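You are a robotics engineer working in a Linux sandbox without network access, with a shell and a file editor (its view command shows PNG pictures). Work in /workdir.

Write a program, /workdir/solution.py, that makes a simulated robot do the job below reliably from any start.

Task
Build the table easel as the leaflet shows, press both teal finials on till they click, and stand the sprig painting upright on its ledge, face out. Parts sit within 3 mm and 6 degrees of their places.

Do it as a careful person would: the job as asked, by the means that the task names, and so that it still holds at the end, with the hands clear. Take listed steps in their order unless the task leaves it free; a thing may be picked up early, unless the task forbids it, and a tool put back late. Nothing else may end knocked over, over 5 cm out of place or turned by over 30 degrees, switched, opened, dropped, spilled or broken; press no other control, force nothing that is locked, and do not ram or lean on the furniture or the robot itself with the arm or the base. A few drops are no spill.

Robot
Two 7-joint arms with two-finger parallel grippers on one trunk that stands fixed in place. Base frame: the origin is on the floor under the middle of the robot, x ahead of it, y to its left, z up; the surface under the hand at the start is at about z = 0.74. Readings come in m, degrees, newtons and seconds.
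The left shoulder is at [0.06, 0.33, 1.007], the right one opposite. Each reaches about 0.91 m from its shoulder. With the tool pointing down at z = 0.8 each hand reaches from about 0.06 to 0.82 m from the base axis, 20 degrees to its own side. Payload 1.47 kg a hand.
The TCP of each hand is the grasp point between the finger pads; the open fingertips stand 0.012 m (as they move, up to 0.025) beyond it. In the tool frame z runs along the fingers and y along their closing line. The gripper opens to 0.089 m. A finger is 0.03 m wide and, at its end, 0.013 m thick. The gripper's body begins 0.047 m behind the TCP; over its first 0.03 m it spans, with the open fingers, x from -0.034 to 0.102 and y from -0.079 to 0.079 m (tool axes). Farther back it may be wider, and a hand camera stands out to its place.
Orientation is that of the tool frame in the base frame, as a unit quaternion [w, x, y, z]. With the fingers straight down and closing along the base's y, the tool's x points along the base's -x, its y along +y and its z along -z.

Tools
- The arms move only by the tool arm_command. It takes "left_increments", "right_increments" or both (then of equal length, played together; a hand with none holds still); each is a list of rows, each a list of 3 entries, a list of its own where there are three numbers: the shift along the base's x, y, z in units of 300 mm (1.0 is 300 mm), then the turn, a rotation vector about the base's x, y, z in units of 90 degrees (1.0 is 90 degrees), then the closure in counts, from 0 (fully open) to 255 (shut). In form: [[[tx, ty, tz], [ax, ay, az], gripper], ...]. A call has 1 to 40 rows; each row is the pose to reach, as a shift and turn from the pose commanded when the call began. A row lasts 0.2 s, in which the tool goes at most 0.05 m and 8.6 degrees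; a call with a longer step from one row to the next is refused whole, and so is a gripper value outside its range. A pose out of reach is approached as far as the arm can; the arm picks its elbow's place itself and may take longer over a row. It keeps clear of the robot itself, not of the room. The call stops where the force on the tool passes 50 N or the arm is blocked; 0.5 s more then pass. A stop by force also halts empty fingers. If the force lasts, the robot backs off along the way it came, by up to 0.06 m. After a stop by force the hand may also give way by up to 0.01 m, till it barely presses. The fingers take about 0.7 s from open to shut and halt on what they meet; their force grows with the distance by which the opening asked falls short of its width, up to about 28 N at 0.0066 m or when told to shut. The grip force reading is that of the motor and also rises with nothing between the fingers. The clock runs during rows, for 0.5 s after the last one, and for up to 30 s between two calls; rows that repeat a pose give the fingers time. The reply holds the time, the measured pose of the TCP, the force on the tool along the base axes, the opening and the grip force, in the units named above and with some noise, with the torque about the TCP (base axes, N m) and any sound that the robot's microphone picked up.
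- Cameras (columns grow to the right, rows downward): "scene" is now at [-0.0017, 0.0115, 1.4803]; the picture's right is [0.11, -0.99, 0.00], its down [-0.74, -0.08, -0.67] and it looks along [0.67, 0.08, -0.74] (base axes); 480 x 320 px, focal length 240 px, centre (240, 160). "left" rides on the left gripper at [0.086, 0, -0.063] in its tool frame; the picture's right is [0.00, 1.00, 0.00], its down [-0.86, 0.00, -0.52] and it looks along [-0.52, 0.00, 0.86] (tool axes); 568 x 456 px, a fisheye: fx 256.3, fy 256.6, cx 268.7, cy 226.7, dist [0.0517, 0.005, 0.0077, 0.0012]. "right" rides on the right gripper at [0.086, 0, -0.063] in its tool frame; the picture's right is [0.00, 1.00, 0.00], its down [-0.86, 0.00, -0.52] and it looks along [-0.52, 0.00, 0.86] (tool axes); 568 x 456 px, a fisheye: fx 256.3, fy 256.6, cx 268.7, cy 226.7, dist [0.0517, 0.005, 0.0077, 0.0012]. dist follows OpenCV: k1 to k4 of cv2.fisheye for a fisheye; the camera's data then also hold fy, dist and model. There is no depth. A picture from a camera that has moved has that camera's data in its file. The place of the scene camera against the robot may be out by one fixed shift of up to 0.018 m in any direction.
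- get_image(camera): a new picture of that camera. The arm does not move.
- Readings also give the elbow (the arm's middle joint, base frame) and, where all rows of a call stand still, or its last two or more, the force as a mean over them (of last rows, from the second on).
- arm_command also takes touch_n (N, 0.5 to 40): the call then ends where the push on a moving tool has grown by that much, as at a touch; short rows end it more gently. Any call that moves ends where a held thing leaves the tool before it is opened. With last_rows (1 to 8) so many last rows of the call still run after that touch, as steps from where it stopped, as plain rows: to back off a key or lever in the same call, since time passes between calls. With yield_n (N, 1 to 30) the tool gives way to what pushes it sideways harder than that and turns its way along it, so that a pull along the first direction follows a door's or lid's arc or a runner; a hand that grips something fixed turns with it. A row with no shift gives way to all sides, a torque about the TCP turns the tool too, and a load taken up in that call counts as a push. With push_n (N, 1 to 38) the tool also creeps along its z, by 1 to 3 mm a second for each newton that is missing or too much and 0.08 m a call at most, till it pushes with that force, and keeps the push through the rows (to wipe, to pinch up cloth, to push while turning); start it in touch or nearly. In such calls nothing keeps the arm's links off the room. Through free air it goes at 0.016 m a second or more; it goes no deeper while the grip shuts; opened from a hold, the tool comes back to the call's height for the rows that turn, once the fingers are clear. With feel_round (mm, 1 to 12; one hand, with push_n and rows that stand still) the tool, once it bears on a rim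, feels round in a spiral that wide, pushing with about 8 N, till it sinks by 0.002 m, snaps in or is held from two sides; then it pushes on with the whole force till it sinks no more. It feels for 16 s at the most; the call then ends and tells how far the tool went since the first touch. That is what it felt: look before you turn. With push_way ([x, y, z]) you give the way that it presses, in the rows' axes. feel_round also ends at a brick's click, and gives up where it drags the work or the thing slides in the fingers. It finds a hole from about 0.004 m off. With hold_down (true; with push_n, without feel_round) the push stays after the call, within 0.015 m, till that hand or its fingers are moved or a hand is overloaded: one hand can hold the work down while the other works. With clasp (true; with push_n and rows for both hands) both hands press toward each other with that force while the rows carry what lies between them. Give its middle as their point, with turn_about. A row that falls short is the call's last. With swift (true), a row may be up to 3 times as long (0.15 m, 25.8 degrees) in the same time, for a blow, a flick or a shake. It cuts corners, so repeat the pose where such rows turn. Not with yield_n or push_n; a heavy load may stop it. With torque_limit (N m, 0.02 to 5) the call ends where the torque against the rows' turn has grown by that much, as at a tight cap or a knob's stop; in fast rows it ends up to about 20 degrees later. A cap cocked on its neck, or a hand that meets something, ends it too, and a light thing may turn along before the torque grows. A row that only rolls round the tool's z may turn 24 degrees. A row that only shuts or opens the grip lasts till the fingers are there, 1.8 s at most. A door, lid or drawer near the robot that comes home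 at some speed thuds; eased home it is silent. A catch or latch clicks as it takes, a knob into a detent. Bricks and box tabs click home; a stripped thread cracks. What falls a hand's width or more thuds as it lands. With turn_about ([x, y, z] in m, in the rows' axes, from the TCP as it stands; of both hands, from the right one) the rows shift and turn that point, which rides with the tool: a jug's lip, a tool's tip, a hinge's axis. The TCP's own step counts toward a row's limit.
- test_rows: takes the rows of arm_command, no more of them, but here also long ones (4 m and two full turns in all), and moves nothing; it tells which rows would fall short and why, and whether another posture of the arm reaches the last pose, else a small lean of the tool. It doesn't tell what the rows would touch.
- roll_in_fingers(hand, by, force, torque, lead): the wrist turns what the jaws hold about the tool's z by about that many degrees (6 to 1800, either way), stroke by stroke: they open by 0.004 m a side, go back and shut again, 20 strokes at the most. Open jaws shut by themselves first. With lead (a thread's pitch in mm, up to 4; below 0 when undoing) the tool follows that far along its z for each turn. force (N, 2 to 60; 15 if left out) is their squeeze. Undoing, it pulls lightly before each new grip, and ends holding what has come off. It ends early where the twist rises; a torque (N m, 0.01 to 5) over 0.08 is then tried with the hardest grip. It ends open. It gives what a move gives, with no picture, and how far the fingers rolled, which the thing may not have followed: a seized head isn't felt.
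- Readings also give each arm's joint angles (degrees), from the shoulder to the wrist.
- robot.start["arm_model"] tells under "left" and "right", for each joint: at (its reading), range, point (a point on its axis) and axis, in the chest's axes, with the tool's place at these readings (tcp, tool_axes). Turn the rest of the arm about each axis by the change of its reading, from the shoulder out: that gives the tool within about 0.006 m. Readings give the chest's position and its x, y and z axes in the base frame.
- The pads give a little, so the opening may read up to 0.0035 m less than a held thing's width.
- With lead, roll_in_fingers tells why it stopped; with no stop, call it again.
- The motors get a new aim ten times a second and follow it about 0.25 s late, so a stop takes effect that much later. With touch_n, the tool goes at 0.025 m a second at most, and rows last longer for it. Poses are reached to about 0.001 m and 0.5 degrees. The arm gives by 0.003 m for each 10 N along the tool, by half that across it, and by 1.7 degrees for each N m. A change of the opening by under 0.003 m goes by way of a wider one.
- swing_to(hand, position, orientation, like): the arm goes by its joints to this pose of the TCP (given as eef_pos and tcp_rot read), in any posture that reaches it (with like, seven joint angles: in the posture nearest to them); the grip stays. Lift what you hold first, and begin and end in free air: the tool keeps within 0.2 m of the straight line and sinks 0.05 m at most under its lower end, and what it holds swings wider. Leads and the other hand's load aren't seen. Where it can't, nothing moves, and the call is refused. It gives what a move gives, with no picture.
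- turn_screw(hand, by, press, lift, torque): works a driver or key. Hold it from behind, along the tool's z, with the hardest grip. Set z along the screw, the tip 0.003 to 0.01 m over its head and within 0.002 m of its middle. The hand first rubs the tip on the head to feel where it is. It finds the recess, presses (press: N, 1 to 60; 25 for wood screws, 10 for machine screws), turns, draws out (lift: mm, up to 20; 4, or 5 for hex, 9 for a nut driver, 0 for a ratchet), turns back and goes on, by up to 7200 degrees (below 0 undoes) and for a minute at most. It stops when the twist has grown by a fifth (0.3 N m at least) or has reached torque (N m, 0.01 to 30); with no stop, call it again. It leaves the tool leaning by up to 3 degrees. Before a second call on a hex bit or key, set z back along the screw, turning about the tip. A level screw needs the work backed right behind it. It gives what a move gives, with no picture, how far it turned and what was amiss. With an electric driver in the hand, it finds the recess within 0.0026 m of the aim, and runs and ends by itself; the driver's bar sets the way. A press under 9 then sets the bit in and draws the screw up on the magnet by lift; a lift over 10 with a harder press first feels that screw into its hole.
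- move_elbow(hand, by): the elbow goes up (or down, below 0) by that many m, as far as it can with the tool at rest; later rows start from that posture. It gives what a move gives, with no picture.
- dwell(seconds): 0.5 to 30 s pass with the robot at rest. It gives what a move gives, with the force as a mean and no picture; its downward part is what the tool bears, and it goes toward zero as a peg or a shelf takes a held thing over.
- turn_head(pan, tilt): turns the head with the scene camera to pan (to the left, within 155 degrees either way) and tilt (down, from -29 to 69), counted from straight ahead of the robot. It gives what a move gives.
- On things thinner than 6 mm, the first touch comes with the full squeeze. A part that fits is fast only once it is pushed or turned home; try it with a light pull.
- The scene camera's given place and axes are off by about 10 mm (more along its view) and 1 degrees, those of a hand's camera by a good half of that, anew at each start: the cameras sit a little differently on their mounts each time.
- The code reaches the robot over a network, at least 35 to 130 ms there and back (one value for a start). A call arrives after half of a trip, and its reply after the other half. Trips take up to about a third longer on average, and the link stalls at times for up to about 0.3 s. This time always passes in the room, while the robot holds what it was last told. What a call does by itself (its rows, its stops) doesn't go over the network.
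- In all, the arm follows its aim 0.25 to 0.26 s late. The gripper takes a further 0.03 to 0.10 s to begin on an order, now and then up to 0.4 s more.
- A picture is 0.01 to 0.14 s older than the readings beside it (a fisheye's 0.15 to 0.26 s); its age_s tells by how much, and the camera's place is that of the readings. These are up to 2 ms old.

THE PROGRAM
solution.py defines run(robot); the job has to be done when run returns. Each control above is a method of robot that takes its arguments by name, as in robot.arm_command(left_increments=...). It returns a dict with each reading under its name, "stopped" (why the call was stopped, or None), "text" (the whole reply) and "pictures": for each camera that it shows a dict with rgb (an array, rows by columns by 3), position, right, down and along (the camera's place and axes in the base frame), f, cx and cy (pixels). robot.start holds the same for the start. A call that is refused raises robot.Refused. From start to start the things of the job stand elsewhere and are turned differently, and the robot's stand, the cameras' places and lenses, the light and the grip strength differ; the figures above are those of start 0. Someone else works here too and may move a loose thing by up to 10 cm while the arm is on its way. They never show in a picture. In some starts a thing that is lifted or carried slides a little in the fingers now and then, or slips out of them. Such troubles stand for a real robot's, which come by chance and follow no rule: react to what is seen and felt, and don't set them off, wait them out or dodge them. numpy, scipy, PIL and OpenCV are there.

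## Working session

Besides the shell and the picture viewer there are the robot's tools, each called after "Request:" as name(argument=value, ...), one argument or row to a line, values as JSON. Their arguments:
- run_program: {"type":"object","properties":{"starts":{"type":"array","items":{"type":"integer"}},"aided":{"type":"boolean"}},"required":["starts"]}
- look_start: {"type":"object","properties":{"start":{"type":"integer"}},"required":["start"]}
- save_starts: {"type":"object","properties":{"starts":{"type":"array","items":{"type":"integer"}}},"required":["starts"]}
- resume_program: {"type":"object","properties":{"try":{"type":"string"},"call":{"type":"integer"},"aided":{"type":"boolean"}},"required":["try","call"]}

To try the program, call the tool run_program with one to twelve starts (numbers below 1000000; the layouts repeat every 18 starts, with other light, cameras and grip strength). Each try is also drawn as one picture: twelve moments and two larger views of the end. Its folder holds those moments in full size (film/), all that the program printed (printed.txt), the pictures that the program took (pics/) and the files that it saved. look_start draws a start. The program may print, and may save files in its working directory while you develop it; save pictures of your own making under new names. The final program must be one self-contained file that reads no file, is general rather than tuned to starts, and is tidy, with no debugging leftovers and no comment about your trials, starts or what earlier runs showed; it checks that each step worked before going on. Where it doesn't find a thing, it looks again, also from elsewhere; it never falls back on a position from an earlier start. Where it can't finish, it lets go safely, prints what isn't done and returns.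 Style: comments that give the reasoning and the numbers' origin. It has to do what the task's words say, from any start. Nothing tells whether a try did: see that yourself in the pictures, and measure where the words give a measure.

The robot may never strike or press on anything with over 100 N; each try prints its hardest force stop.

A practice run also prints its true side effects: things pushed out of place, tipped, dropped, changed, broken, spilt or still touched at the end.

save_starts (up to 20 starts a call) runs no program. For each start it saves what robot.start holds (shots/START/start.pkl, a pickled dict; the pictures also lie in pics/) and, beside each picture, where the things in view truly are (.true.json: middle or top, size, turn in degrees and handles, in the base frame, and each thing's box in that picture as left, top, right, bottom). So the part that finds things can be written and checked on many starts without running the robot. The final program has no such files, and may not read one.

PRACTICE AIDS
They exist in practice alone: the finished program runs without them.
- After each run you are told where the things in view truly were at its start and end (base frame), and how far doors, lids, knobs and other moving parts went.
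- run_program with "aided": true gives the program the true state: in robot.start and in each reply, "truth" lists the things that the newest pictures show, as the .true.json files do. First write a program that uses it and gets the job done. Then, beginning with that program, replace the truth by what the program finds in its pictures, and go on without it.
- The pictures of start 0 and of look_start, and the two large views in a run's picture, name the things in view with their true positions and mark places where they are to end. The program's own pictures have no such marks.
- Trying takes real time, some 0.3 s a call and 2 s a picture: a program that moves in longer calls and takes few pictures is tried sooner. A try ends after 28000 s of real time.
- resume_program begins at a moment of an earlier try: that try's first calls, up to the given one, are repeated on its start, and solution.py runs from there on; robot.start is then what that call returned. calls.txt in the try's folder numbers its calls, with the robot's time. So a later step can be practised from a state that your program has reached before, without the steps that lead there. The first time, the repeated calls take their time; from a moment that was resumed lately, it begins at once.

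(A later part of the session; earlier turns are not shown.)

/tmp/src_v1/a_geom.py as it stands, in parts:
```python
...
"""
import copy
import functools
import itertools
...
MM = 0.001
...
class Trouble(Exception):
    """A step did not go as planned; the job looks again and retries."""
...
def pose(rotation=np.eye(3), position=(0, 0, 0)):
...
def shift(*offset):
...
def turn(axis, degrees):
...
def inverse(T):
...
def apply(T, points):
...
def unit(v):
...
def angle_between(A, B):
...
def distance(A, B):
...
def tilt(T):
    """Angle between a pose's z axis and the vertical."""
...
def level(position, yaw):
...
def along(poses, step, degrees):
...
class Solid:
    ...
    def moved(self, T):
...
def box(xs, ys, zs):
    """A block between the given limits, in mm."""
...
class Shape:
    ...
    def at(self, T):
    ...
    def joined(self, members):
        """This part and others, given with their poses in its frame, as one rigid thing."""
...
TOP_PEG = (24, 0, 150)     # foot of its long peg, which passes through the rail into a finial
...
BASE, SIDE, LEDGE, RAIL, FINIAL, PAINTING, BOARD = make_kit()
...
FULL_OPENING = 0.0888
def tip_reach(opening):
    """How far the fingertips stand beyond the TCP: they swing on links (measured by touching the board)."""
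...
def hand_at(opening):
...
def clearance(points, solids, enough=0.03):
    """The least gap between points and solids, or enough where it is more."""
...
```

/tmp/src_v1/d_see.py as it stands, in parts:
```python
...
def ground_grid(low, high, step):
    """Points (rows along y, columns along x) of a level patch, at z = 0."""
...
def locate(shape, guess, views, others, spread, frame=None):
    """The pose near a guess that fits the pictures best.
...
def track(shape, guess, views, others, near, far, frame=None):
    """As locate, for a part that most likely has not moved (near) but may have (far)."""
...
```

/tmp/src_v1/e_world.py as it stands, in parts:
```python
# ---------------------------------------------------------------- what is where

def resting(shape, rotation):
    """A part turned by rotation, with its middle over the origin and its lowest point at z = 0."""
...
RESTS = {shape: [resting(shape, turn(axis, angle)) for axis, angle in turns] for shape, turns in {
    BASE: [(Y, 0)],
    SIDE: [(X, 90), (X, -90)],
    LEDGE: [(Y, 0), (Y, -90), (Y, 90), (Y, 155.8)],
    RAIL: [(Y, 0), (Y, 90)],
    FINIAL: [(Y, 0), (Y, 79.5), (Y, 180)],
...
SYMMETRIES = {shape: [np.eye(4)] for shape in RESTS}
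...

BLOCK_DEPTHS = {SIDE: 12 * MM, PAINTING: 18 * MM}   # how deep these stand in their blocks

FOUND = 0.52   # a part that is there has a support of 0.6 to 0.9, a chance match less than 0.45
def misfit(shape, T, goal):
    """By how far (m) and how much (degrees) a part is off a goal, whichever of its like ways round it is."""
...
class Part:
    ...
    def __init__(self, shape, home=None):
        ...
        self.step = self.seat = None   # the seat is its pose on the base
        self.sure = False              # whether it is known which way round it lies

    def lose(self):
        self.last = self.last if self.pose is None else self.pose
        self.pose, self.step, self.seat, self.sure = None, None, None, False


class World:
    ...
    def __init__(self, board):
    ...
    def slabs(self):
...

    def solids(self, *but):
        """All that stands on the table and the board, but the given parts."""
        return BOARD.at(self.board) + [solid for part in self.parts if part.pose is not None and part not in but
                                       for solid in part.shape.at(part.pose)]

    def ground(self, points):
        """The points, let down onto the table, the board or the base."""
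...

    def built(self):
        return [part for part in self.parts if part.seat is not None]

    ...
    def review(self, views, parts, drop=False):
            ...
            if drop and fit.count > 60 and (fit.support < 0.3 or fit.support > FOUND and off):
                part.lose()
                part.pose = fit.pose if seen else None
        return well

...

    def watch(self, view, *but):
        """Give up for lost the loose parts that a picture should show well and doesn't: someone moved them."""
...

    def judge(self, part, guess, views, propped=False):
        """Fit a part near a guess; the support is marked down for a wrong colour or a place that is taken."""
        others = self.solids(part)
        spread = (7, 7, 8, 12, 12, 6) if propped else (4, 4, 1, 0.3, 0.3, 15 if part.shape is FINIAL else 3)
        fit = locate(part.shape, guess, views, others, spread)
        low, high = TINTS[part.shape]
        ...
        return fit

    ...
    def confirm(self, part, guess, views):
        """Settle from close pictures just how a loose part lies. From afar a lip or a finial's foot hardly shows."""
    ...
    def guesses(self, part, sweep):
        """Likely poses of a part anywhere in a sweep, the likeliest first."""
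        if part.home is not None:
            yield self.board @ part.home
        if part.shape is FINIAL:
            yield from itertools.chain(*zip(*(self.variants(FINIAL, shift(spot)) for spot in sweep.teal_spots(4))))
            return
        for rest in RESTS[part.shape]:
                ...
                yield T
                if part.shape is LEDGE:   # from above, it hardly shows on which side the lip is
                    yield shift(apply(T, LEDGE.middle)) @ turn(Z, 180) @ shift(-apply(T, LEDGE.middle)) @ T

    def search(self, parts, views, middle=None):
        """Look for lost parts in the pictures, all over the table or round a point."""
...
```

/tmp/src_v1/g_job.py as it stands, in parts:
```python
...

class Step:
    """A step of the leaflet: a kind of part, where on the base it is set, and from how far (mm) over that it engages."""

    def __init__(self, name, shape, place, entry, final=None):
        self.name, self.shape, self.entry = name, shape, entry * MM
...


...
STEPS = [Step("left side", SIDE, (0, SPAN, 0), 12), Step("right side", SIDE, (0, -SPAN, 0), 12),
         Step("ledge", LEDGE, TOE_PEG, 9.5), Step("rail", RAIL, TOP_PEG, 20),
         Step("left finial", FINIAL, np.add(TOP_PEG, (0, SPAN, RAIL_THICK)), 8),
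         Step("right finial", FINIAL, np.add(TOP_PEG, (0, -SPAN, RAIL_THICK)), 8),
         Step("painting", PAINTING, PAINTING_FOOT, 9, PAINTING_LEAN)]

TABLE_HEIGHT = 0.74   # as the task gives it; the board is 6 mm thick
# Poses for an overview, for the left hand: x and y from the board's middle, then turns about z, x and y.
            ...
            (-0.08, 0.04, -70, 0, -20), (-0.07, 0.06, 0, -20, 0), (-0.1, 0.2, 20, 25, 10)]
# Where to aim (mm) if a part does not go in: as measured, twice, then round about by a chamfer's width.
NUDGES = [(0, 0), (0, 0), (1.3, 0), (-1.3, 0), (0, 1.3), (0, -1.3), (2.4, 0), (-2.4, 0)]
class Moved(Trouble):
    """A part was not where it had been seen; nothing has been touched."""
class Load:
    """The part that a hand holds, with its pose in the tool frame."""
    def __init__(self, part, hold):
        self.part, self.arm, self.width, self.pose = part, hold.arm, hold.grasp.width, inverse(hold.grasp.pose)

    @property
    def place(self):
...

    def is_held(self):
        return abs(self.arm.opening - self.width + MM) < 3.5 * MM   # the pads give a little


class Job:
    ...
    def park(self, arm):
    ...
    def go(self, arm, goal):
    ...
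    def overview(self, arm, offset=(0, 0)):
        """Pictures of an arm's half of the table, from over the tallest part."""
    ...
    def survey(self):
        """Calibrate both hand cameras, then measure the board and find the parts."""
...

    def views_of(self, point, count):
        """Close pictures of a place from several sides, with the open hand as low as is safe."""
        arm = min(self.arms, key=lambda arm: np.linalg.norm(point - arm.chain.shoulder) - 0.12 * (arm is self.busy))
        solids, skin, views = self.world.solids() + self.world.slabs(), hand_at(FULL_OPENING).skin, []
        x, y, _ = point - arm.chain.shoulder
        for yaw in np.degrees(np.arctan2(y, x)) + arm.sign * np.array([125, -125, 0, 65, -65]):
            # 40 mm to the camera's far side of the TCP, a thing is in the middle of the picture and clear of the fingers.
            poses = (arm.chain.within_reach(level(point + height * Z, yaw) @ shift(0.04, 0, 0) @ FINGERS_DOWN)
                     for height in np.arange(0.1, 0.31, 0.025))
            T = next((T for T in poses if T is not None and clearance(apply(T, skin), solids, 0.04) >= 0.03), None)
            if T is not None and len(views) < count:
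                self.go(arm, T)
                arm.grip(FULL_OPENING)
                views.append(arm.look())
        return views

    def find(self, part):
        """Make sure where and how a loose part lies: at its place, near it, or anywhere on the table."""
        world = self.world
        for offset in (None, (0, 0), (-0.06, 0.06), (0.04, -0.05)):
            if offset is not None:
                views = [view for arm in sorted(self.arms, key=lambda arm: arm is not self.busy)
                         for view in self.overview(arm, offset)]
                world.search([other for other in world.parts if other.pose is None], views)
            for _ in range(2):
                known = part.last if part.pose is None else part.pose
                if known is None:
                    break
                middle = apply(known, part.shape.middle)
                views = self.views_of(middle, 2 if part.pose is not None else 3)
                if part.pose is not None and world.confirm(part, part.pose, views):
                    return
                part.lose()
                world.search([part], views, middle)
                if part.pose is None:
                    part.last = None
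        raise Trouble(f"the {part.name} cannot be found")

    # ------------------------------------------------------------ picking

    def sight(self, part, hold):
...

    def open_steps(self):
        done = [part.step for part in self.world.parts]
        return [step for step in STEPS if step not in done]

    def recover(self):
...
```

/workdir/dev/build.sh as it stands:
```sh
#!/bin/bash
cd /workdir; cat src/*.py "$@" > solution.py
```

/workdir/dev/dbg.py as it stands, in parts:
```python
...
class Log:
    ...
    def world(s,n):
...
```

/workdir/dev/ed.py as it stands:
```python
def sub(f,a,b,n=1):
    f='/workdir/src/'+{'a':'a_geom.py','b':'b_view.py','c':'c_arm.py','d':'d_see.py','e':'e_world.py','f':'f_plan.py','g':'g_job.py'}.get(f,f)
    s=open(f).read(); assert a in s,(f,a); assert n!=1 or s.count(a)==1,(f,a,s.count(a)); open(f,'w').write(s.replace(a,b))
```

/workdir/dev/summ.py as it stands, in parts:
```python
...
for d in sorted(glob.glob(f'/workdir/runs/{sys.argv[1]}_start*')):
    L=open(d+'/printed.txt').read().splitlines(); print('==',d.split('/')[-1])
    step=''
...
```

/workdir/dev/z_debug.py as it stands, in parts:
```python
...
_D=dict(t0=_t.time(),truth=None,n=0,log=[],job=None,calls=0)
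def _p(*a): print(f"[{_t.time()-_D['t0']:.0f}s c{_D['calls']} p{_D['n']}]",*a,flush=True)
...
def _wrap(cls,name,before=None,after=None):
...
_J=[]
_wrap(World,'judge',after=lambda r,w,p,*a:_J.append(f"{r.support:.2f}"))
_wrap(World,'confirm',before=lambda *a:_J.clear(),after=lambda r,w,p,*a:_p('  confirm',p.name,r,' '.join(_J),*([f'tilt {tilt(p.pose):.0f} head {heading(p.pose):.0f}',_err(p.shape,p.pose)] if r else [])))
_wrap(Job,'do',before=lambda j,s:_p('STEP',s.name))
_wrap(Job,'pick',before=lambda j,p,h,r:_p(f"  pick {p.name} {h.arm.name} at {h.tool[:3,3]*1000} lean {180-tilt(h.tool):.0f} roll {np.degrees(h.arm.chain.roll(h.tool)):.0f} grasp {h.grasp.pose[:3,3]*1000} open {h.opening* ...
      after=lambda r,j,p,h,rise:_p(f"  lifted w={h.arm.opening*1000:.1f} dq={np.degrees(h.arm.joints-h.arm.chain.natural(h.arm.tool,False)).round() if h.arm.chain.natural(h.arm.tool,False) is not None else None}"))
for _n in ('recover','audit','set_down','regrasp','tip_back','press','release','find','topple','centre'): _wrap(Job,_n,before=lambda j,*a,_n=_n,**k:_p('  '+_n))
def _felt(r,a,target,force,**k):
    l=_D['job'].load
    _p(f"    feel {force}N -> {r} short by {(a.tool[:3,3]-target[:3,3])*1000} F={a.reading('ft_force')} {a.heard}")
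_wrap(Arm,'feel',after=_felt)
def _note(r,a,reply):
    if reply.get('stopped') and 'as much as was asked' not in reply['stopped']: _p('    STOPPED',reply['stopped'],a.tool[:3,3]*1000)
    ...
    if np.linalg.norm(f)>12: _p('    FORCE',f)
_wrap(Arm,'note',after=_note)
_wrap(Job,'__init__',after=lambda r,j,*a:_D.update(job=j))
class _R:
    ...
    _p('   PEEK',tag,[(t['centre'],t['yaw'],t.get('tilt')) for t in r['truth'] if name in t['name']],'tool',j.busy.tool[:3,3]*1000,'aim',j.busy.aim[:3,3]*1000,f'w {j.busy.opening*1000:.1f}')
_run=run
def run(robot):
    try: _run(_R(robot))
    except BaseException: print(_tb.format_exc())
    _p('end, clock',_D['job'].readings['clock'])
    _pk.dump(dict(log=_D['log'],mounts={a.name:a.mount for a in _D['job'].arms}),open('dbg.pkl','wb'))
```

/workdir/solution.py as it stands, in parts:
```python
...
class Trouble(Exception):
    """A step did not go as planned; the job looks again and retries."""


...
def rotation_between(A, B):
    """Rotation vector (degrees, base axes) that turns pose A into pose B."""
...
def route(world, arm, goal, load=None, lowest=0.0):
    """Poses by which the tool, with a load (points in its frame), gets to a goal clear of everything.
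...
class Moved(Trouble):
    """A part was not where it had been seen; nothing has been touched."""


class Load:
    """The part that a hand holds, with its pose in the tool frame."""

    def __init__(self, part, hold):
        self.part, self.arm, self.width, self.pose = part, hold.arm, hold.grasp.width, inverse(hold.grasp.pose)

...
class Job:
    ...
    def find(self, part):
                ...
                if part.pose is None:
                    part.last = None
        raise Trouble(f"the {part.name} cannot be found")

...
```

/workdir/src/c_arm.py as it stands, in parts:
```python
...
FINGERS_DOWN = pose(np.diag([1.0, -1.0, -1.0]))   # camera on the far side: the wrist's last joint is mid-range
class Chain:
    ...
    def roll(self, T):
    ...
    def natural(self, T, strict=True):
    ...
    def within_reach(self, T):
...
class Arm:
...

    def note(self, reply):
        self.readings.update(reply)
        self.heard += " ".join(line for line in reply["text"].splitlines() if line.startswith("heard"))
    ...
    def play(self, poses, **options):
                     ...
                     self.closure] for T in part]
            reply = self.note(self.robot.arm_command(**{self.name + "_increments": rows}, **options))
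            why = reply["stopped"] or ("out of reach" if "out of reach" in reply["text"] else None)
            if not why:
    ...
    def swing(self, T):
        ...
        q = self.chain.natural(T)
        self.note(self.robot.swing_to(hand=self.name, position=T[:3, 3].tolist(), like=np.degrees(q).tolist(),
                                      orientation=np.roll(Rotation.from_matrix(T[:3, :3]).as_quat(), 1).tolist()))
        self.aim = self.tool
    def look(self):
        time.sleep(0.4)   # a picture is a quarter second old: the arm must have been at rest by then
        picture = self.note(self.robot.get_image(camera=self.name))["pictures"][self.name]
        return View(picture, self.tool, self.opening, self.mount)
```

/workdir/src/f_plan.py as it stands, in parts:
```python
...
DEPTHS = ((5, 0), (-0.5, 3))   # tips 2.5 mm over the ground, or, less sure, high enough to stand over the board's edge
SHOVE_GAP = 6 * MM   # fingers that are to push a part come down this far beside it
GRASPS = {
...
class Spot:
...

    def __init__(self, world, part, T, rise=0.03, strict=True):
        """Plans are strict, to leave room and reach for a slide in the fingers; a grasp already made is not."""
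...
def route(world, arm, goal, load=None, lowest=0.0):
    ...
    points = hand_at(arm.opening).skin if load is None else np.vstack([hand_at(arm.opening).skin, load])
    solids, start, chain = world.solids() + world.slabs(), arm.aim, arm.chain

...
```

```bash
cd /workdir; python - <<'E'
import sys; sys.path.insert(0,'dev')
from ed import sub
# ---- world
s=open('src/e_world.py').read()
a=s.index('    def built(self):'); b=s.index('    def watch(self')
s=s[:a]+'''    def obstacles(self):
        """All that a moving hand must keep off, also the room in which a lost part may be standing."""
        unknown = [box((-120, 120), (-120, 120), (0, np.ptp(part.shape.corners[:, 2]) / MM + 20))
                   .moved(shift(self.ground(part.last[:3, 3]))) for part in self.lost() if part.last is not None]
        return self.solids() + self.slabs() + unknown

    def built(self):
        return [part for part in self.parts if part.seat is not None]

    def lost(self):
        return [part for part in self.parts if part.pose is None and part.seat is None and not part.held]

    def put(self, part, T):
        """Note a pose, or with None that the part is lost; what is built on the base moves with it."""
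        if T is None:
            part.last, part.sure = part.last if part.pose is None else part.pose, False
        part.pose = T
        if part is self.base:
            for other in self.built():
                other.pose = None if T is None else T @ other.seat

    def whole(self, part):
        """The shape to look for, and what else stands about: the base goes with all that is built on it."""
        members = self.built() if part is self.base else []
        return part.shape.joined([(other.shape, other.seat) for other in members]), self.solids(part, *members)

    def follow(self, part, views, screens=()):
        """Measure a part anew near where it was. False if it is not there."""
        shape, others = self.whole(part)
        fit = track(shape, part.pose, views, others + list(screens),
                    (0.7, 0.7, 0.3, 0.1, 0.1, 0.5), (6, 6, 0.3, 0.1, 0.1, 5))
        if fit.support < FOUND - 0.07:
            return False
        self.put(part, fit.pose)
        return True

    def adopt(self, part, step, T):
        """Count a part as built in if it is within the task's bounds, less the error of measuring."""
        seat = step.final
        if part.shape is PAINTING:   # it may stand anywhere along the ledge for now
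            seat = shift(0, np.clip(apply(inverse(self.base.pose) @ T, PAINTING.middle)[1], -0.02, 0.02), 0) @ seat
        offset, degrees = misfit(part.shape, T, self.base.pose @ seat)
        if offset > 2.5 * MM or degrees > 4.5:
            return False
        part.step, part.seat, part.pose = step, seat, self.base.pose @ seat
        return True

    def review(self, views, parts, strike=False):
        """Whether the pictures show built parts in their places. With strike, those that are not count as loose."""
        well = True
        for part in sorted(parts, key=lambda part: -part.step.number):
            fit = track(part.shape, part.pose, views, self.solids(part),
                        (0.7, 0.7, 0.7, 0.5, 0.5, 0.7), (3, 3, 4, 3, 3, 3))
            if fit.support > FOUND - 0.1 and self.adopt(part, part.step, fit.pose):
                continue
            well = False
            # What bears others, or has clicked on, cannot be taken up again without taking them along.
            bound = part.shape is FINIAL or any(other.shape in BEARS[part.shape] for other in self.built())
            if strike and fit.count > 40 and (fit.support < 0.3 or fit.support > FOUND and not bound):
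                part.step = part.seat = None
                self.put(part, fit.pose if fit.support > FOUND else None)
        return well

    def stages(self, part, near):
        """Poses at which a part could be put down for a while, the nearest first."""
        shape, solids = part.shape, self.solids(part)
        if shape in BLOCK_DEPTHS:
            blocks = [self.board @ other.home for other in self.parts if other.shape is shape]
            yield from sorted((T for T in blocks if clearance(apply(T, shape.skin), self.solids(part)[len(BOARD.solids):]) > 0),
                              key=lambda T: distance(T, near))
        ways = []
        for rest, yaw in itertools.product(RESTS[shape][:2 if shape in (SIDE, FINIAL) else 1], range(0, 360, 45)):
            if all(misfit(shape, turn(Z, yaw) @ rest, way)[1] > 20 for way, _ in ways):
                ways.append((turn(Z, yaw) @ rest, []))
        spots = apply(self.board, ground_grid((-0.135, -0.36), (0.14, 0.37), 0.03).reshape(-1, 3))
        for spot in sorted(spots, key=lambda spot: np.linalg.norm(spot - apply(near, shape.middle))):
            for way, offered in ways:
                if all(np.linalg.norm(spot - old) > 0.08 for old in offered):
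                    skin = apply(shift(spot) @ way, shape.skin)
                    if np.ptp(self.ground(skin)[:, 2]) < MM and clearance(skin, solids) >= 0.02:
                        offered.append(spot)
                        yield shift(spot) @ way

'''+s[b:]
s=s.replace('''        self.sure = False              # whether it is known which way round it lies

    def lose(self):
        self.last = self.last if self.pose is None else self.pose
        self.pose, self.step, self.seat, self.sure = None, None, None, False
''','''        self.sure = False              # whether it is known which way round it lies
        self.held = False
''')
s=s.replace('''                    part.lose()
''','''                    self.put(part, None)
''')
s=s.replace('''        others = self.solids(part)
        spread = (7''','''        shape, others = self.whole(part)
        spread = (7''').replace("fit = locate(part.shape, guess, views, others, spread)","fit = locate(shape, guess, views, others, spread)")
s=s.replace('''BLOCK_DEPTHS =''','''BEARS = {SIDE: (LEDGE, RAIL), LEDGE: (PAINTING,), RAIL: (FINIAL,), PAINTING: ()}
BLOCK_DEPTHS =''')
s=s.replace('''                yield T
                if part.shape is LEDGE:   # from above, it hardly shows on which side the lip is
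                    yield shift(apply(T, LEDGE.middle)) @ turn(Z, 180) @ shift(-apply(T, LEDGE.middle)) @ T
''','''                turned = shift(apply(T, part.shape.middle)) @ turn(Z, 180) @ shift(-apply(T, part.shape.middle)) @ T
                if part is self.base:   # either way round it looks the same: the easel is to face the robot
                    yield min(T, turned, key=lambda T: angle_between(T, self.board))
                else:                   # from above, it hardly shows on which side the ledge's lip is
                    yield from (T, turned)[:1 + (part.shape is LEDGE)]
''')
s=s.replace('''        if part.home is not None:
            yield self.board @ part.home
''','''        if part.home is not None:
            yield self.board @ part.home
        if part.last is not None:   # it may have dropped straight into its place
            yield part.last
''')
open('src/e_world.py','w').write(s)
sub('f','solids, start, chain = world.solids() + world.slabs(), arm.aim, arm.chain','solids, start, chain = world.obstacles(), arm.aim, arm.chain')
E
```

```text
(no output)
```

```bash
cd /workdir; python - <<'E'
import sys; sys.path.insert(0,'dev')
from ed import sub
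g=open('src/g_job.py').read()
a=g.index('class Step:'); b=g.index('TABLE_HEIGHT =')
steps=g[a:b]; g=g[:a]+g[b:]
steps=steps.replace('''    def __init__(self, name, shape, place, entry, final=None):''','''    def __init__(self, name, shape, place, entry, final=None):''')
e=open('src/e_world.py').read()
e=e.replace('# ---------------------------------------------------------------- what is where\n\n','# ---------------------------------------------------------------- what is where\n\n'+steps+'\n')
e=e.replace('''        if part.last is not None:   # it may have dropped straight into its place
            yield part.last
''','''        if part.last is not None:   # it may have dropped straight into its place
            yield from (self.base.pose @ step.final for step in self.open_steps() if step.shape is part.shape)
''')
e=e.replace('''        return BOARD.at(self.board) + [solid for part in self.parts if part.pose is not None and part not in but
                                       for solid in part.shape.at(part.pose)]
''','''        return BOARD.at(self.board) + self.bodies(*but)
''').replace('''    def solids(self, *but):''','''    def bodies(self, *but):
        return [solid for part in self.parts if part.pose is not None and part not in but
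                for solid in part.shape.at(part.pose)]

    def solids(self, *but):''').replace("self.solids(part)[len(BOARD.solids):]","self.bodies(part)")
e=e.replace('''    def lost(self):''','''    def open_steps(self):
        return [step for step in STEPS if all(part.step is not step for part in self.parts)]

    def lost(self):''').replace("key=lambda part: -part.step.number","key=lambda part: -STEPS.index(part.step)")
open('src/e_world.py','w').write(e)

a=g.index('    def views_of(self'); 
g=g[:a]+'''    def views_of(self, point, count):
        """Close pictures of a place from several sides, with the open hand as low as is safe."""
        arm = min(self.arms, key=lambda arm: np.linalg.norm(point - arm.chain.shoulder) - 0.12 * (arm is self.busy))
        solids, skin, views = self.world.obstacles(), hand_at(FULL_OPENING).skin, []
        x, y, _ = point - arm.chain.shoulder
        for yaw in np.degrees(np.arctan2(y, x)) + arm.sign * np.array([125, -125, 0, 65, -65]):
            # 40 mm to the camera's far side of the TCP, a thing is in the middle of the picture and clear of the fingers.
            poses = (arm.chain.within_reach(level(point + height * Z, yaw) @ shift(0.04, 0, 0) @ FINGERS_DOWN)
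                     for height in np.arange(0.1, 0.31, 0.025))
            T = next((T for T in poses if T is not None and clearance(apply(T, skin), solids, 0.04) >= 0.03), None)
            if T is not None and len(views) < count:
                self.go(arm, T)
                arm.grip(FULL_OPENING)
                views.append(arm.look())
        return views

    def find(self, part):
        """Make sure where and how a loose part lies: at its place, near it, or anywhere on the table."""
        world = self.world
        for offset in (None, (0, 0), (-0.06, 0.06)):
            if offset is not None:
                views = [view for arm in sorted(self.arms, key=lambda arm: arm is not self.busy)
                         for view in self.overview(arm, offset)]
                world.search(world.lost(), views)
            for _ in range(2):
                known = part.last if part.pose is None else part.pose
                if known is None:
                    break
                middle = apply(known, part.shape.middle)
                views = self.views_of(world.ground(middle), 2 if part.pose is not None else 3)
                if part.pose is not None and world.confirm(part, part.pose, views):
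                    return
                world.put(part, None)
                world.search([part], views, middle)
                if part.pose is None:
                    break
        raise Trouble(f"the {part.name} cannot be found")

    # ------------------------------------------------------------ picking

    def sight(self, part, hold):
        """Look at the part under the hand and fit the grasp to where it is now."""
        before = part.pose
        view = hold.arm.look()
        if not (self.world.follow(part, [view]) if part.sure else self.world.confirm(part, before, [view])):
            self.world.put(part, None)
            raise Moved(f"the {part.name} is gone")
        self.world.watch(view, part)
        if np.any(np.array(misfit(part.shape, part.pose, before)) > (5 * MM, 5)):
            raise Moved(f"the {part.name} does not lie as it was seen before")
        hold.part_pose = min((part.pose @ S for S in SYMMETRIES[part.shape]), key=lambda T: angle_between(T, hold.part_pose))
        hold.tool = hold.part_pose @ hold.grasp.pose

    def grasp(self, part, hold):
        arm = hold.arm
        self.go(arm, hold.tool @ shift(0, 0, -hold.back))
        arm.grip(hold.opening)
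        self.sight(part, hold)
        arm.travel(hold.tool @ shift(0, 0, -hold.back), step=0.02)
        try:
            arm.creep(hold.tool)
            self.sight(part, hold)
            arm.settle(hold.tool, 0.9 * MM)
            arm.grip(0)
            self.world.put(part, None)
            load = Load(part, hold)
            if not load.is_held():
                arm.grip(hold.opening)
                raise Trouble(f"the fingers missed the {part.name}")
        except Trouble:
            arm.travel(hold.tool @ shift(0, 0, -hold.back), step=0.015)
            raise
        self.load, part.held, arm.heard = load, True, ""

    def pick(self, part, hold):
        self.grasp(part, hold)
        hold.arm.creep(shift(0, 0, LIFT) @ hold.arm.aim)

    # ------------------------------------------------------------ placing

    def measure(self, on_base):
        """See how the part sits in the fingers and, in the same picture, where the easel is."""
        load, world = self.load, self.world
        view, shape = load.arm.look(), load.part.shape
        if not load.is_held():
            raise Trouble(f"the {shape.name} slipped out")
        # The pads fix it across their faces; along them it may have slid or swung.
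        twist = 6 if load.width > 0.035 else 0.7   # on the side's tapered flanks the pads fix less
        near, far = (0.7, 0.4, 0.7, 0.5, 0.7, 0.5), (6, 0.5, 9, twist, 10, twist)
        if shape is PAINTING:   # edge-on, a swing can hardly be told from a slide; it hangs plumb, so take the slide
            far = (0.7, 0.5, 9, 0.7, 0.7, 0.7)
        fit = track(shape, load.place, [view], world.solids(), near, far, frame=view.tool)
        if fit.support < FOUND - 0.1:
            raise Trouble(f"the {shape.name} cannot be made out in the fingers")
        load.pose = inverse(view.tool) @ fit.pose
        if on_base and not world.follow(world.base, [view], shape.at(fit.pose)):
            raise Trouble("the easel is not where it was")

    def align(self, goal, gap, on_base):
        """Hold the part at a gap over its goal, until a new picture asks for hardly any change."""
        load = self.load
        for _ in range(4):
            target = shift(0, 0, gap) @ goal() @ inverse(load.pose)
            load.arm.creep(target)
            self.measure(on_base)
            if np.all(np.array(misfit(load.part.shape, target @ load.pose, shift(0, 0, gap) @ goal())) < (2 * MM, 2)):
                return

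    def lower(self, give, entry, on_base):
        """Carry the part over its place and let it down by touch until it is in. Returns its hold there."""
        load, world, arm = self.load, self.world, self.load.arm
        anchor = (lambda: world.base.pose) if on_base else (lambda: world.board)
        place, nudge = inverse(anchor()) @ give.part_pose, (0, 0)

        def goal():
            return anchor() @ shift(*np.multiply(nudge, MM), 0) @ place

        self.go(arm, shift(0, 0, entry + HOVER) @ goal() @ inverse(load.pose))
        self.measure(on_base)
        for nudge in NUDGES:
            give = Spot(world, load.part, goal(), entry + 0.01, strict=False).test(arm, load.grasp, goal(), 0)
            if give.cost == np.inf:
                raise Trouble(f"the {load.part.name} has slid so that the hand has no room")
            self.align(goal, entry + 5 * MM, on_base)
            arm.settle(shift(0, 0, entry + 4 * MM) @ goal() @ inverse(load.pose), 0.6 * MM, load.pose[:3, 3])
            arm.feel(shift(0, 0, -load.height(goal()) - 9 * MM) @ arm.aim, 5)
            if "snap" in arm.heard:
                return give
            if abs(load.height(goal())) > 2 * MM:
                self.measure(on_base)
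            if abs(load.height(goal())) < max(entry / 2, 4 * MM):
                return give
            arm.creep(shift(0, 0, max(entry + 5 * MM - load.height(goal()), 3 * MM)) @ arm.aim)
        raise Trouble(f"the {load.part.name} does not go into its place")

    def press(self, step):
        """Push a finial home, harder each time, until it clicks."""
        load, arm = self.load, self.load.arm
        for force in (8, 14, 20):
            if "snap" not in arm.heard:
                arm.feel(shift(0, 0, -10 * MM) @ arm.aim, force, step=MM)
        # After a touch the arm backs off a little and draws the side up by the finial: set it down again.
        arm.travel(shift(0, 0, -np.clip(load.height(self.world.base.pose @ step.final), 0, 0.01)) @ arm.aim, step=2 * MM)
        if "snap" not in arm.heard:   # then it was on already, or it stands beside its peg
            self.measure(on_base=True)
            if misfit(FINIAL, load.place, self.world.base.pose @ step.final)[0] > 3 * MM:
                raise Trouble("the finial does not click")

    def tip_back(self):
        """Let the upright painting go and ease its top back between the loose fingers.

        The rail is in the way of leaning it in the grip. It passes its tipping point at 7 degrees and then
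        lies on the rear pad, which goes back as far as the rail allows.
        """
        load, base = self.load, self.world.base.pose
        arm, play = load.arm, 3 * MM
        top = apply(load.place, (0, 0, PAINTING.corners[:, 2].max()))
        load.part.last, load.part.held, self.load = load.place, False, None
        arm.grip(load.width + 2 * play)
        tips = apply(arm.aim, hand_at(load.width + 2 * play).corners)[:, 2].min()
        raised = shift(0, 0, top[2] - 7 * MM - tips) @ arm.aim
        pad = apply(inverse(base) @ arm.tool, (0, 0, tip_reach(load.width)))[0] + load.width / 2 + play
        room = RAIL.corners[:, 0].min() + TOP_PEG[0] * MM - 13 * MM - 3 * MM - pad
        arm.travel(raised, step=0.005)
        arm.feel(shift(base[:3, 0] * room) @ raised, 5)
        arm.travel(shift(0, 0, 0.012) @ arm.aim, step=0.002)

    def release(self, opening, back):
        """Open and back off along the fingers. Until it is seen again, the part counts as lost."""
        arm = self.busy
        if self.load:
            self.load.part.last, self.load.part.held, self.load = self.load.place, False, None
            arm.grip(opening)
        arm.travel(arm.aim @ shift(0, 0, -back), step=0.012)

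    def set_down(self, give=None):
        """Put the held part down at a free place."""
        world, load = self.world, self.load
        if give is None:
            holds = (Spot(world, load.part, T, strict=False).best(load.arm, load.grasp)
                     for T in itertools.islice(world.stages(load.part, load.place), 80))
            give = next((hold for hold in holds if hold.cost < np.inf), None)
            if give is None:
                return self.let_go()
        give = self.lower(give, BLOCK_DEPTHS.get(load.part.shape, 0) * (tilt(give.part_pose) < 5), on_base=False)
        self.release(give.opening, give.back)
        world.put(load.part, give.part_pose)

    def let_go(self):
        """The last resort: lower the load as it hangs, over a free place if there is a way, till it touches."""
        world, load, arm = self.world, self.load, self.load.arm
        points = np.vstack([apply(load.place, load.part.shape.skin), apply(arm.aim, hand_at(arm.opening).skin)])
        foot = np.r_[apply(load.place, load.part.shape.middle)[:2], points[:, 2].min()]
        spots = apply(world.board, ground_grid((-0.09, -0.3), (0.1, 0.31), 0.03).reshape(-1, 3))
        free = [spot for spot in spots if arm.chain.natural(shift(spot - foot) @ arm.aim, strict=False) is not None]
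        with contextlib.suppress(Trouble, ValueError):
            spot = max(free, key=lambda spot: clearance(points + spot - foot, world.solids(), 0.05)
                       - 0.03 * np.linalg.norm(spot - foot))
            self.go(arm, shift(spot - foot + 0.03 * Z) @ arm.aim)
        arm.move(shift(0, 0, -0.25) @ arm.aim, step=4 * MM, touch_n=3)
        self.release(arm.opening + 0.012, 0.05)

    def push(self, part, point, way, length, leans):
        """Push a part along with shut fingers."""
        hold = shove(self.arms, Spot(self.world, part, part.pose), point, way, length, leans)
        if hold is None:
            raise Trouble(f"there is no room to push the {part.name}")
        arm, back = hold.arm, shift(0, 0, -hold.back)
        self.go(arm, hold.tool @ back)
        arm.grip(0)
        if not arm.feel(hold.tool, 4, step=5 * MM):
            arm.settle(hold.tool, 0.6 * MM)
            arm.feel(shift(way * (SHOVE_GAP + length)) @ arm.aim, 4)
        clear = shift(-way * 4 * MM) @ arm.aim
        arm.travel(clear, clear @ back, step=0.01)

    def topple(self, part):
        """Tip a bar that lies on its flank or its back a quarter turn toward upright."""
        corners, up = apply(part.pose, part.shape.corners), part.pose[:3, 2]
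        way = unit(np.cross(part.pose[:3, 1], Z))
        way *= -1 if way @ up > 0 else 1
        top = corners[corners[:, 2] > corners[:, 2].max() - 7 * MM]
        point = apply(part.pose, part.shape.middle)
        point += way * ((top - point) @ way).min() + Z * (top[:, 2].max() - 5 * MM - point[2])
        self.push(part, point, way, 0.02, (0, 15))
        self.world.put(part, None)

    def centre(self, part):
        """Nothing guides the painting along the ledge: ease it to the middle, by its edge and low, lest it tip."""
        offset = apply(part.seat, PAINTING.middle)[1]
        way = -np.sign(offset) * self.world.base.pose[:3, 1]
        self.push(part, apply(part.pose, (0, np.sign(offset) * 51 * MM, 35 * MM)), way, abs(offset), (20, 30, 40))
        self.world.adopt(part, part.step, self.world.base.pose @ part.step.final)

    # ------------------------------------------------------------ the steps

    def regrasp(self, part, end):
        """Lay a part down in between, where and how it can be taken for its place."""
        start = Spot(self.world, part, part.pose)
        stages = [Spot(self.world, part, T) for T in itertools.islice(self.world.stages(part, part.pose), 60)]
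        ends = [end] + [stage for stage in stages if part.shape is SIDE and tilt(stage.pose) < 5]
        for stage in stages:
            holds = transfer(self.arms, start, stage)
            if holds and any(transfer(self.arms, stage, end) for end in ends if end is not stage):
                self.pick(part, holds[0])
                self.set_down(holds[1])
                return
        raise Trouble(f"the {part.name} cannot be taken where it lies")

    def do(self, step):
        """Do a step, or bring its part nearer to where that can be done."""
        world = self.world
        goal = world.base.pose @ step.place
        part = min((part for part in world.parts if part.shape is step.shape and part.step is None),
                   key=lambda part: np.inf if part.pose is None else distance(part.pose, goal))
        if part.pose is None:
            self.find(part)
        if part.shape is not FINIAL and world.adopt(part, step, part.pose):
            return
        if part.shape in (LEDGE, RAIL) and min(tilt(part.pose @ S) for S in SYMMETRIES[part.shape]) > 60:
            return self.topple(part)
        end = Spot(world, part, goal, step.entry + HOVER)
        holds = transfer(self.arms, Spot(world, part, part.pose), end)
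        if holds is None:
            return self.regrasp(part, end)
        take, give = holds
        if part.shape is FINIAL and np.all(np.array(misfit(FINIAL, part.pose, goal)) < (6 * MM, 10)):
            self.grasp(part, take)   # it is on its peg and may be fast: press, don't lift
        else:
            self.pick(part, take)
            give = self.lower(give, step.entry, on_base=True)
        if step.shape is FINIAL:
            self.press(step)
        elif step.shape is PAINTING:
            self.tip_back()
        self.release(give.opening, give.back)
        world.adopt(part, step, world.base.pose @ step.final)
        views = [take.arm.look()]
        if not (world.follow(world.base, views) and world.review(views, [part])):
            self.audit()

    def audit(self):
        """Look the easel over from all sides; what is not in its place counts as open again."""
        world, base = self.world, self.world.base
        views = []
        for _ in range(2):
            if base.pose is None:
                self.find(base)
            views = self.views_of(apply(base.pose, (0, 0, 0.05)), 3)
            if world.follow(base, views):
                world.review(views, world.built(), strike=True)
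                return views
            world.put(base, None)
        raise Trouble("the easel cannot be made out")

    def empty_hand(self):
        """Get rid of the load after a trouble: by plan at first, and more plainly each time that this fails."""
        load, arm = self.load, self.load.arm
        load.mishaps += 1
        if arm.opening < 3 * MM or "snap" in arm.heard or load.mishaps > 2:
            self.release(arm.opening + 0.012, 0.0 if arm.opening < 3 * MM else 0.04)
        elif load.is_held() and load.mishaps == 1:
            self.measure(on_base=False)
            self.set_down()
        else:
            self.let_go()

    def recover(self):
        """Whatever went wrong, get the hand empty and see where everything is, before anything else is moved."""
        if self.load:
            self.empty_hand()
        self.audit()
        for part in self.world.lost():
            self.find(part)

    def build(self):
        world, troubles = self.world, []
        shaken, checked = bool(world.lost()), False
        painting = next(part for part in world.parts if part.shape is PAINTING)
        for _ in range(60):
            try:
                if shaken:
                    self.recover()
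                    shaken = False
                elif world.open_steps():
                    checked = False
                    self.do(world.open_steps()[0])
                elif not checked:
                    self.audit()
                    checked = True
                elif abs(apply(painting.seat, PAINTING.middle)[1]) > 1.8 * MM:
                    checked = False
                    self.centre(painting)
                else:
                    return
            except Trouble as trouble:
                troubles.append((len(world.built()), str(trouble)))
                if troubles.count(troubles[-1]) > 3 or "cannot be found" in str(trouble) and troubles.count(troubles[-1]) > 1:
                    raise
                print(f"Trying again: {trouble}.")
                shaken = shaken or not isinstance(trouble, Moved)

    def finish(self):
        """Leave the hands empty and clear of the work."""
        while self.load:
            with contextlib.suppress(Trouble):
                self.empty_hand()
        with contextlib.suppress(Trouble):
            self.park(self.busy)


def run(robot):
    job = Job(robot)
    try:
        job.survey()
        job.build()
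    except Trouble as trouble:
        print(f"Stopped: {trouble}.")
    if job.world:
        job.finish()
    missing = [step.name for step in (job.world.open_steps() if job.world else STEPS)]
    print("Not done: " + ", ".join(missing) + "." if missing else "The easel is built and the painting stands on it.")
'''
g=g.replace('''self.part, self.arm, self.width, self.pose = part, hold.arm, hold.grasp.width, inverse(hold.grasp.pose)
''','''self.part, self.arm, self.width, self.pose = part, hold.arm, hold.grasp.width, inverse(hold.grasp.pose)
        self.mishaps = 0
''').replace('''    def is_held(self):
        return abs(self.arm.opening - self.width + MM) < 3.5 * MM   # the pads give a little
''','''    def height(self, goal):
        return (apply(self.place, self.part.shape.middle) - apply(goal, self.part.shape.middle))[2]

    def is_held(self):
        return abs(self.arm.opening - self.width + MM) < max(3.5 * MM, 0.15 * self.width)   # the pads give a little
''').replace('''# Where to aim (mm)''','''HOVER = 0.022   # a part is carried to this far over where it engages: it may have slid down in the fingers on the way
# Where to aim (mm)''')
open('src/g_job.py','w').write(g)
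sub('f','def __init__(self, world, part, T, rise=0.03, strict=True):','def __init__(self, world, part, T, rise=LIFT, strict=True):')
sub('f','SHOVE_GAP = 6','LIFT = 0.03   # a part is first lifted straight up by this much: out of its block, or off what it lies on\nSHOVE_GAP = 6')
sub('a','import copy\n','import contextlib\nimport copy\n')
sub('c','''            reply = self.note(self.robot.arm_command(**{self.name + "_increments": rows}, **options))
''','''            reply = self.call("arm_command", **{self.name + "_increments": rows}, **options)
''')
sub('c','''    def note(self, reply):
        self.readings.update(reply)''','''    def call(self, control, **arguments):
        try:
            reply = getattr(self.robot, control)(**arguments)
        except self.robot.Refused as refusal:
            raise Trouble(f"the robot refused: {refusal}") from None
        self.readings.update(reply)''')
sub('c','''        self.note(self.robot.swing_to(hand=self.name, position=T[:3, 3].tolist(), like=np.degrees(q).tolist(),
                                      orientation=np.roll(Rotation.from_matrix(T[:3, :3]).as_quat(), 1).tolist()))''','''        self.call("swing_to", hand=self.name, position=T[:3, 3].tolist(), like=np.degrees(q).tolist(),
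                  orientation=np.roll(Rotation.from_matrix(T[:3, :3]).as_quat(), 1).tolist())''')
sub('c','''self.note(self.robot.get_image(camera=self.name))["pictures"]''','''self.call("get_image", camera=self.name)["pictures"]''')
E
```

```text
(no output)
```

```bash
cd /workdir; python - <<'E'
import sys; sys.path.insert(0,'dev')
from ed import sub
sub('a','''    """A step did not go as planned; the job looks again and retries."""
''','''    """A step did not go as planned; the job looks again and retries, this many times for the same trouble."""
    patience = 3
''')
sub('g','''    """A part was not where it had been seen; nothing has been touched."""
''','''    """A part was not where it had been seen; nothing has been touched."""
    patience = 6


class Missing(Trouble):
    """A search of the whole table has not found a part."""
    patience = 1
''')
sub('g','''        raise Trouble(f"the {part.name} cannot be found")''','''        part.last = None
        raise Missing(f"the {part.name} cannot be found")''')
sub('g','''if troubles.count(troubles[-1]) > 3 or "cannot be found" in str(trouble) and troubles.count(troubles[-1]) > 1:''','''if troubles.count(troubles[-1]) > trouble.patience:''')
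sub('g','''        for part in self.world.lost():
            self.find(part)
''','''        for part in self.world.lost():
            if part.last is not None:
                with contextlib.suppress(Missing):   # it is looked for again when its step comes
                    self.find(part)
''')
sub('g','shaken, checked = bool(world.lost()), False','shaken, checked = world.base.pose is None, False')
s=open('dev/z_debug.py').read()
s=s.replace("lambda r,w,p,*a:_J.append(","lambda r,w,p,*a,**k:_J.append(")
s=s.replace("_wrap(Job,'pick',before=lambda j,p,h,r:","_wrap(Job,'grasp',before=lambda j,p,h:").replace("after=lambda r,j,p,h,rise:_p(f\"  lifted","after=lambda r,j,p,h:_p(f\"  gripped")
s=s.replace("def _note(r,a,reply):","def _note(reply,a,*args,**k):").replace("_wrap(Arm,'note'","_wrap(Arm,'call'")
s=s.replace("'recover','audit',","'recover','let_go','audit',")
s=s.replace('''    _p(f"    feel {force}N''','''    if r or force!=6: _p(f"    feel {force}N''')
s=s.replace("_run=run\n",'''def _truths():
    return '; '.join(f"{t['name'][-6:]} {np.round(np.array(t['centre'])*1000)} y{t['yaw']:.0f} t{t['tilt']}" for t in _D['truth'] or [] if t['name'] in _SH)
_wrap(Job,'audit',after=lambda r,j:_p('   truth:',_truths()))
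# ---- injected drops
_rng=np.random.default_rng()
_D['drops']={}
_go=Job.go
def go(self,arm,goal):
    l=self.load
    if l and _D['drops'].get(l.part.name,0)>_rng.random() and not hasattr(l.part,'dropped'):
        l.part.dropped=True
        rows=along([arm.aim,*route(self.world,arm,goal,apply(l.pose,l.part.shape.skin))],0.03,7.5)[-36:]
        k=int(_rng.integers(1,len(rows)+1)); rows=(rows+rows[-1:]*3)[:k+3]; wide=int(255*(1-(l.width+0.006)/FULL_OPENING))
        _p(f'INJECT drop of {l.part.name} at row {k}/{len(rows)}',apply(rows[k-1]@l.pose,l.part.shape.middle)*1000)
        inc=[[((T[:3,3]-arm.aim[:3,3])/0.3).tolist(),(rotation_between(arm.aim,T)/90).tolist(),255 if i<k else wide] for i,T in enumerate(rows)]
        arm.call('arm_command',**{arm.name+'_increments':inc}); arm.aim=rows[-1]; arm.play([arm.aim]*3)
        raise Trouble('injected drop')
    _go(self,arm,goal)
Job.go=go
_run=run
''')
s=s.replace('''    try: _run(_R(robot))
    except BaseException: print(_tb.format_exc())
''','''    import io,sys,contextlib as cl
    real=sys.stdout; f=open('log.txt','w')
    class Tee:
        def write(s,x):
            f.write(x); f.flush()
            if any(k in x for k in ('Trying','Stopped:','Not done','is built','INJECT','Error','end, clock')): real.write(x[-110:].strip()+'\\n')
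        def flush(s): pass
    with cl.redirect_stdout(Tee()):
        try: _run(_R(robot))
        except BaseException: print(_tb.format_exc())
        _p('end, clock',_D['job'].readings['clock'])
    f.close()
''').replace("    _p('end, clock',_D['job'].readings['clock'])\n    _pk","    _pk")
open('dev/z_debug.py','w').write(s)
s=open('dev/summ.py').read().replace('printed.txt','log.txt').replace("Trying|","Trying|INJECT|let_go|")
open('dev/summ.py','w').write(s)
open('dev/z_inj.py','w').write("_D['cap']=1500\nif _rng.random()<0.6: _D['drops']=dict(side=0.35,ledge=0.5,rail=0.5,finial=0.35)\n")
E
tail -22 dev/z_debug.py; dev/build.sh dev/z_debug.py dev/z_inj.py; python -c "import ast;ast.parse(open('solution.py').read())"; python -m pyflakes solution.py 2>/dev/null | head
```

```text
        k=int(_rng.integers(1,len(rows)+1)); rows=(rows+rows[-1:]*3)[:k+3]; wide=int(255*(1-(l.width+0.006)/FULL_OPENING))
        _p(f'INJECT drop of {l.part.name} at row {k}/{len(rows)}',apply(rows[k-1]@l.pose,l.part.shape.middle)*1000)
        inc=[[((T[:3,3]-arm.aim[:3,3])/0.3).tolist(),(rotation_between(arm.aim,T)/90).tolist(),255 if i<k else wide] for i,T in enumerate(rows)]
        arm.call('arm_command',**{arm.name+'_increments':inc}); arm.aim=rows[-1]; arm.play([arm.aim]*3)
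        raise Trouble('injected drop')
    _go(self,arm,goal)
Job.go=go
_run=run
def run(robot):
    import io,sys,contextlib as cl
    real=sys.stdout; f=open('log.txt','w')
    class Tee:
        def write(s,x):
            f.write(x); f.flush()
            if any(k in x for k in ('Trying','Stopped:','Not done','is built','INJECT','Error','end, clock')): real.write(x[-110:].strip()+'\n')
        def flush(s): pass
    with cl.redirect_stdout(Tee()):
        try: _run(_R(robot))
        except BaseException: print(_tb.format_exc())
        _p('end, clock',_D['job'].readings['clock'])
    f.close()
    _pk.dump(dict(log=_D['log'],mounts={a.name:a.mount for a in _D['job'].arms}),open('dbg.pkl','wb'))
```

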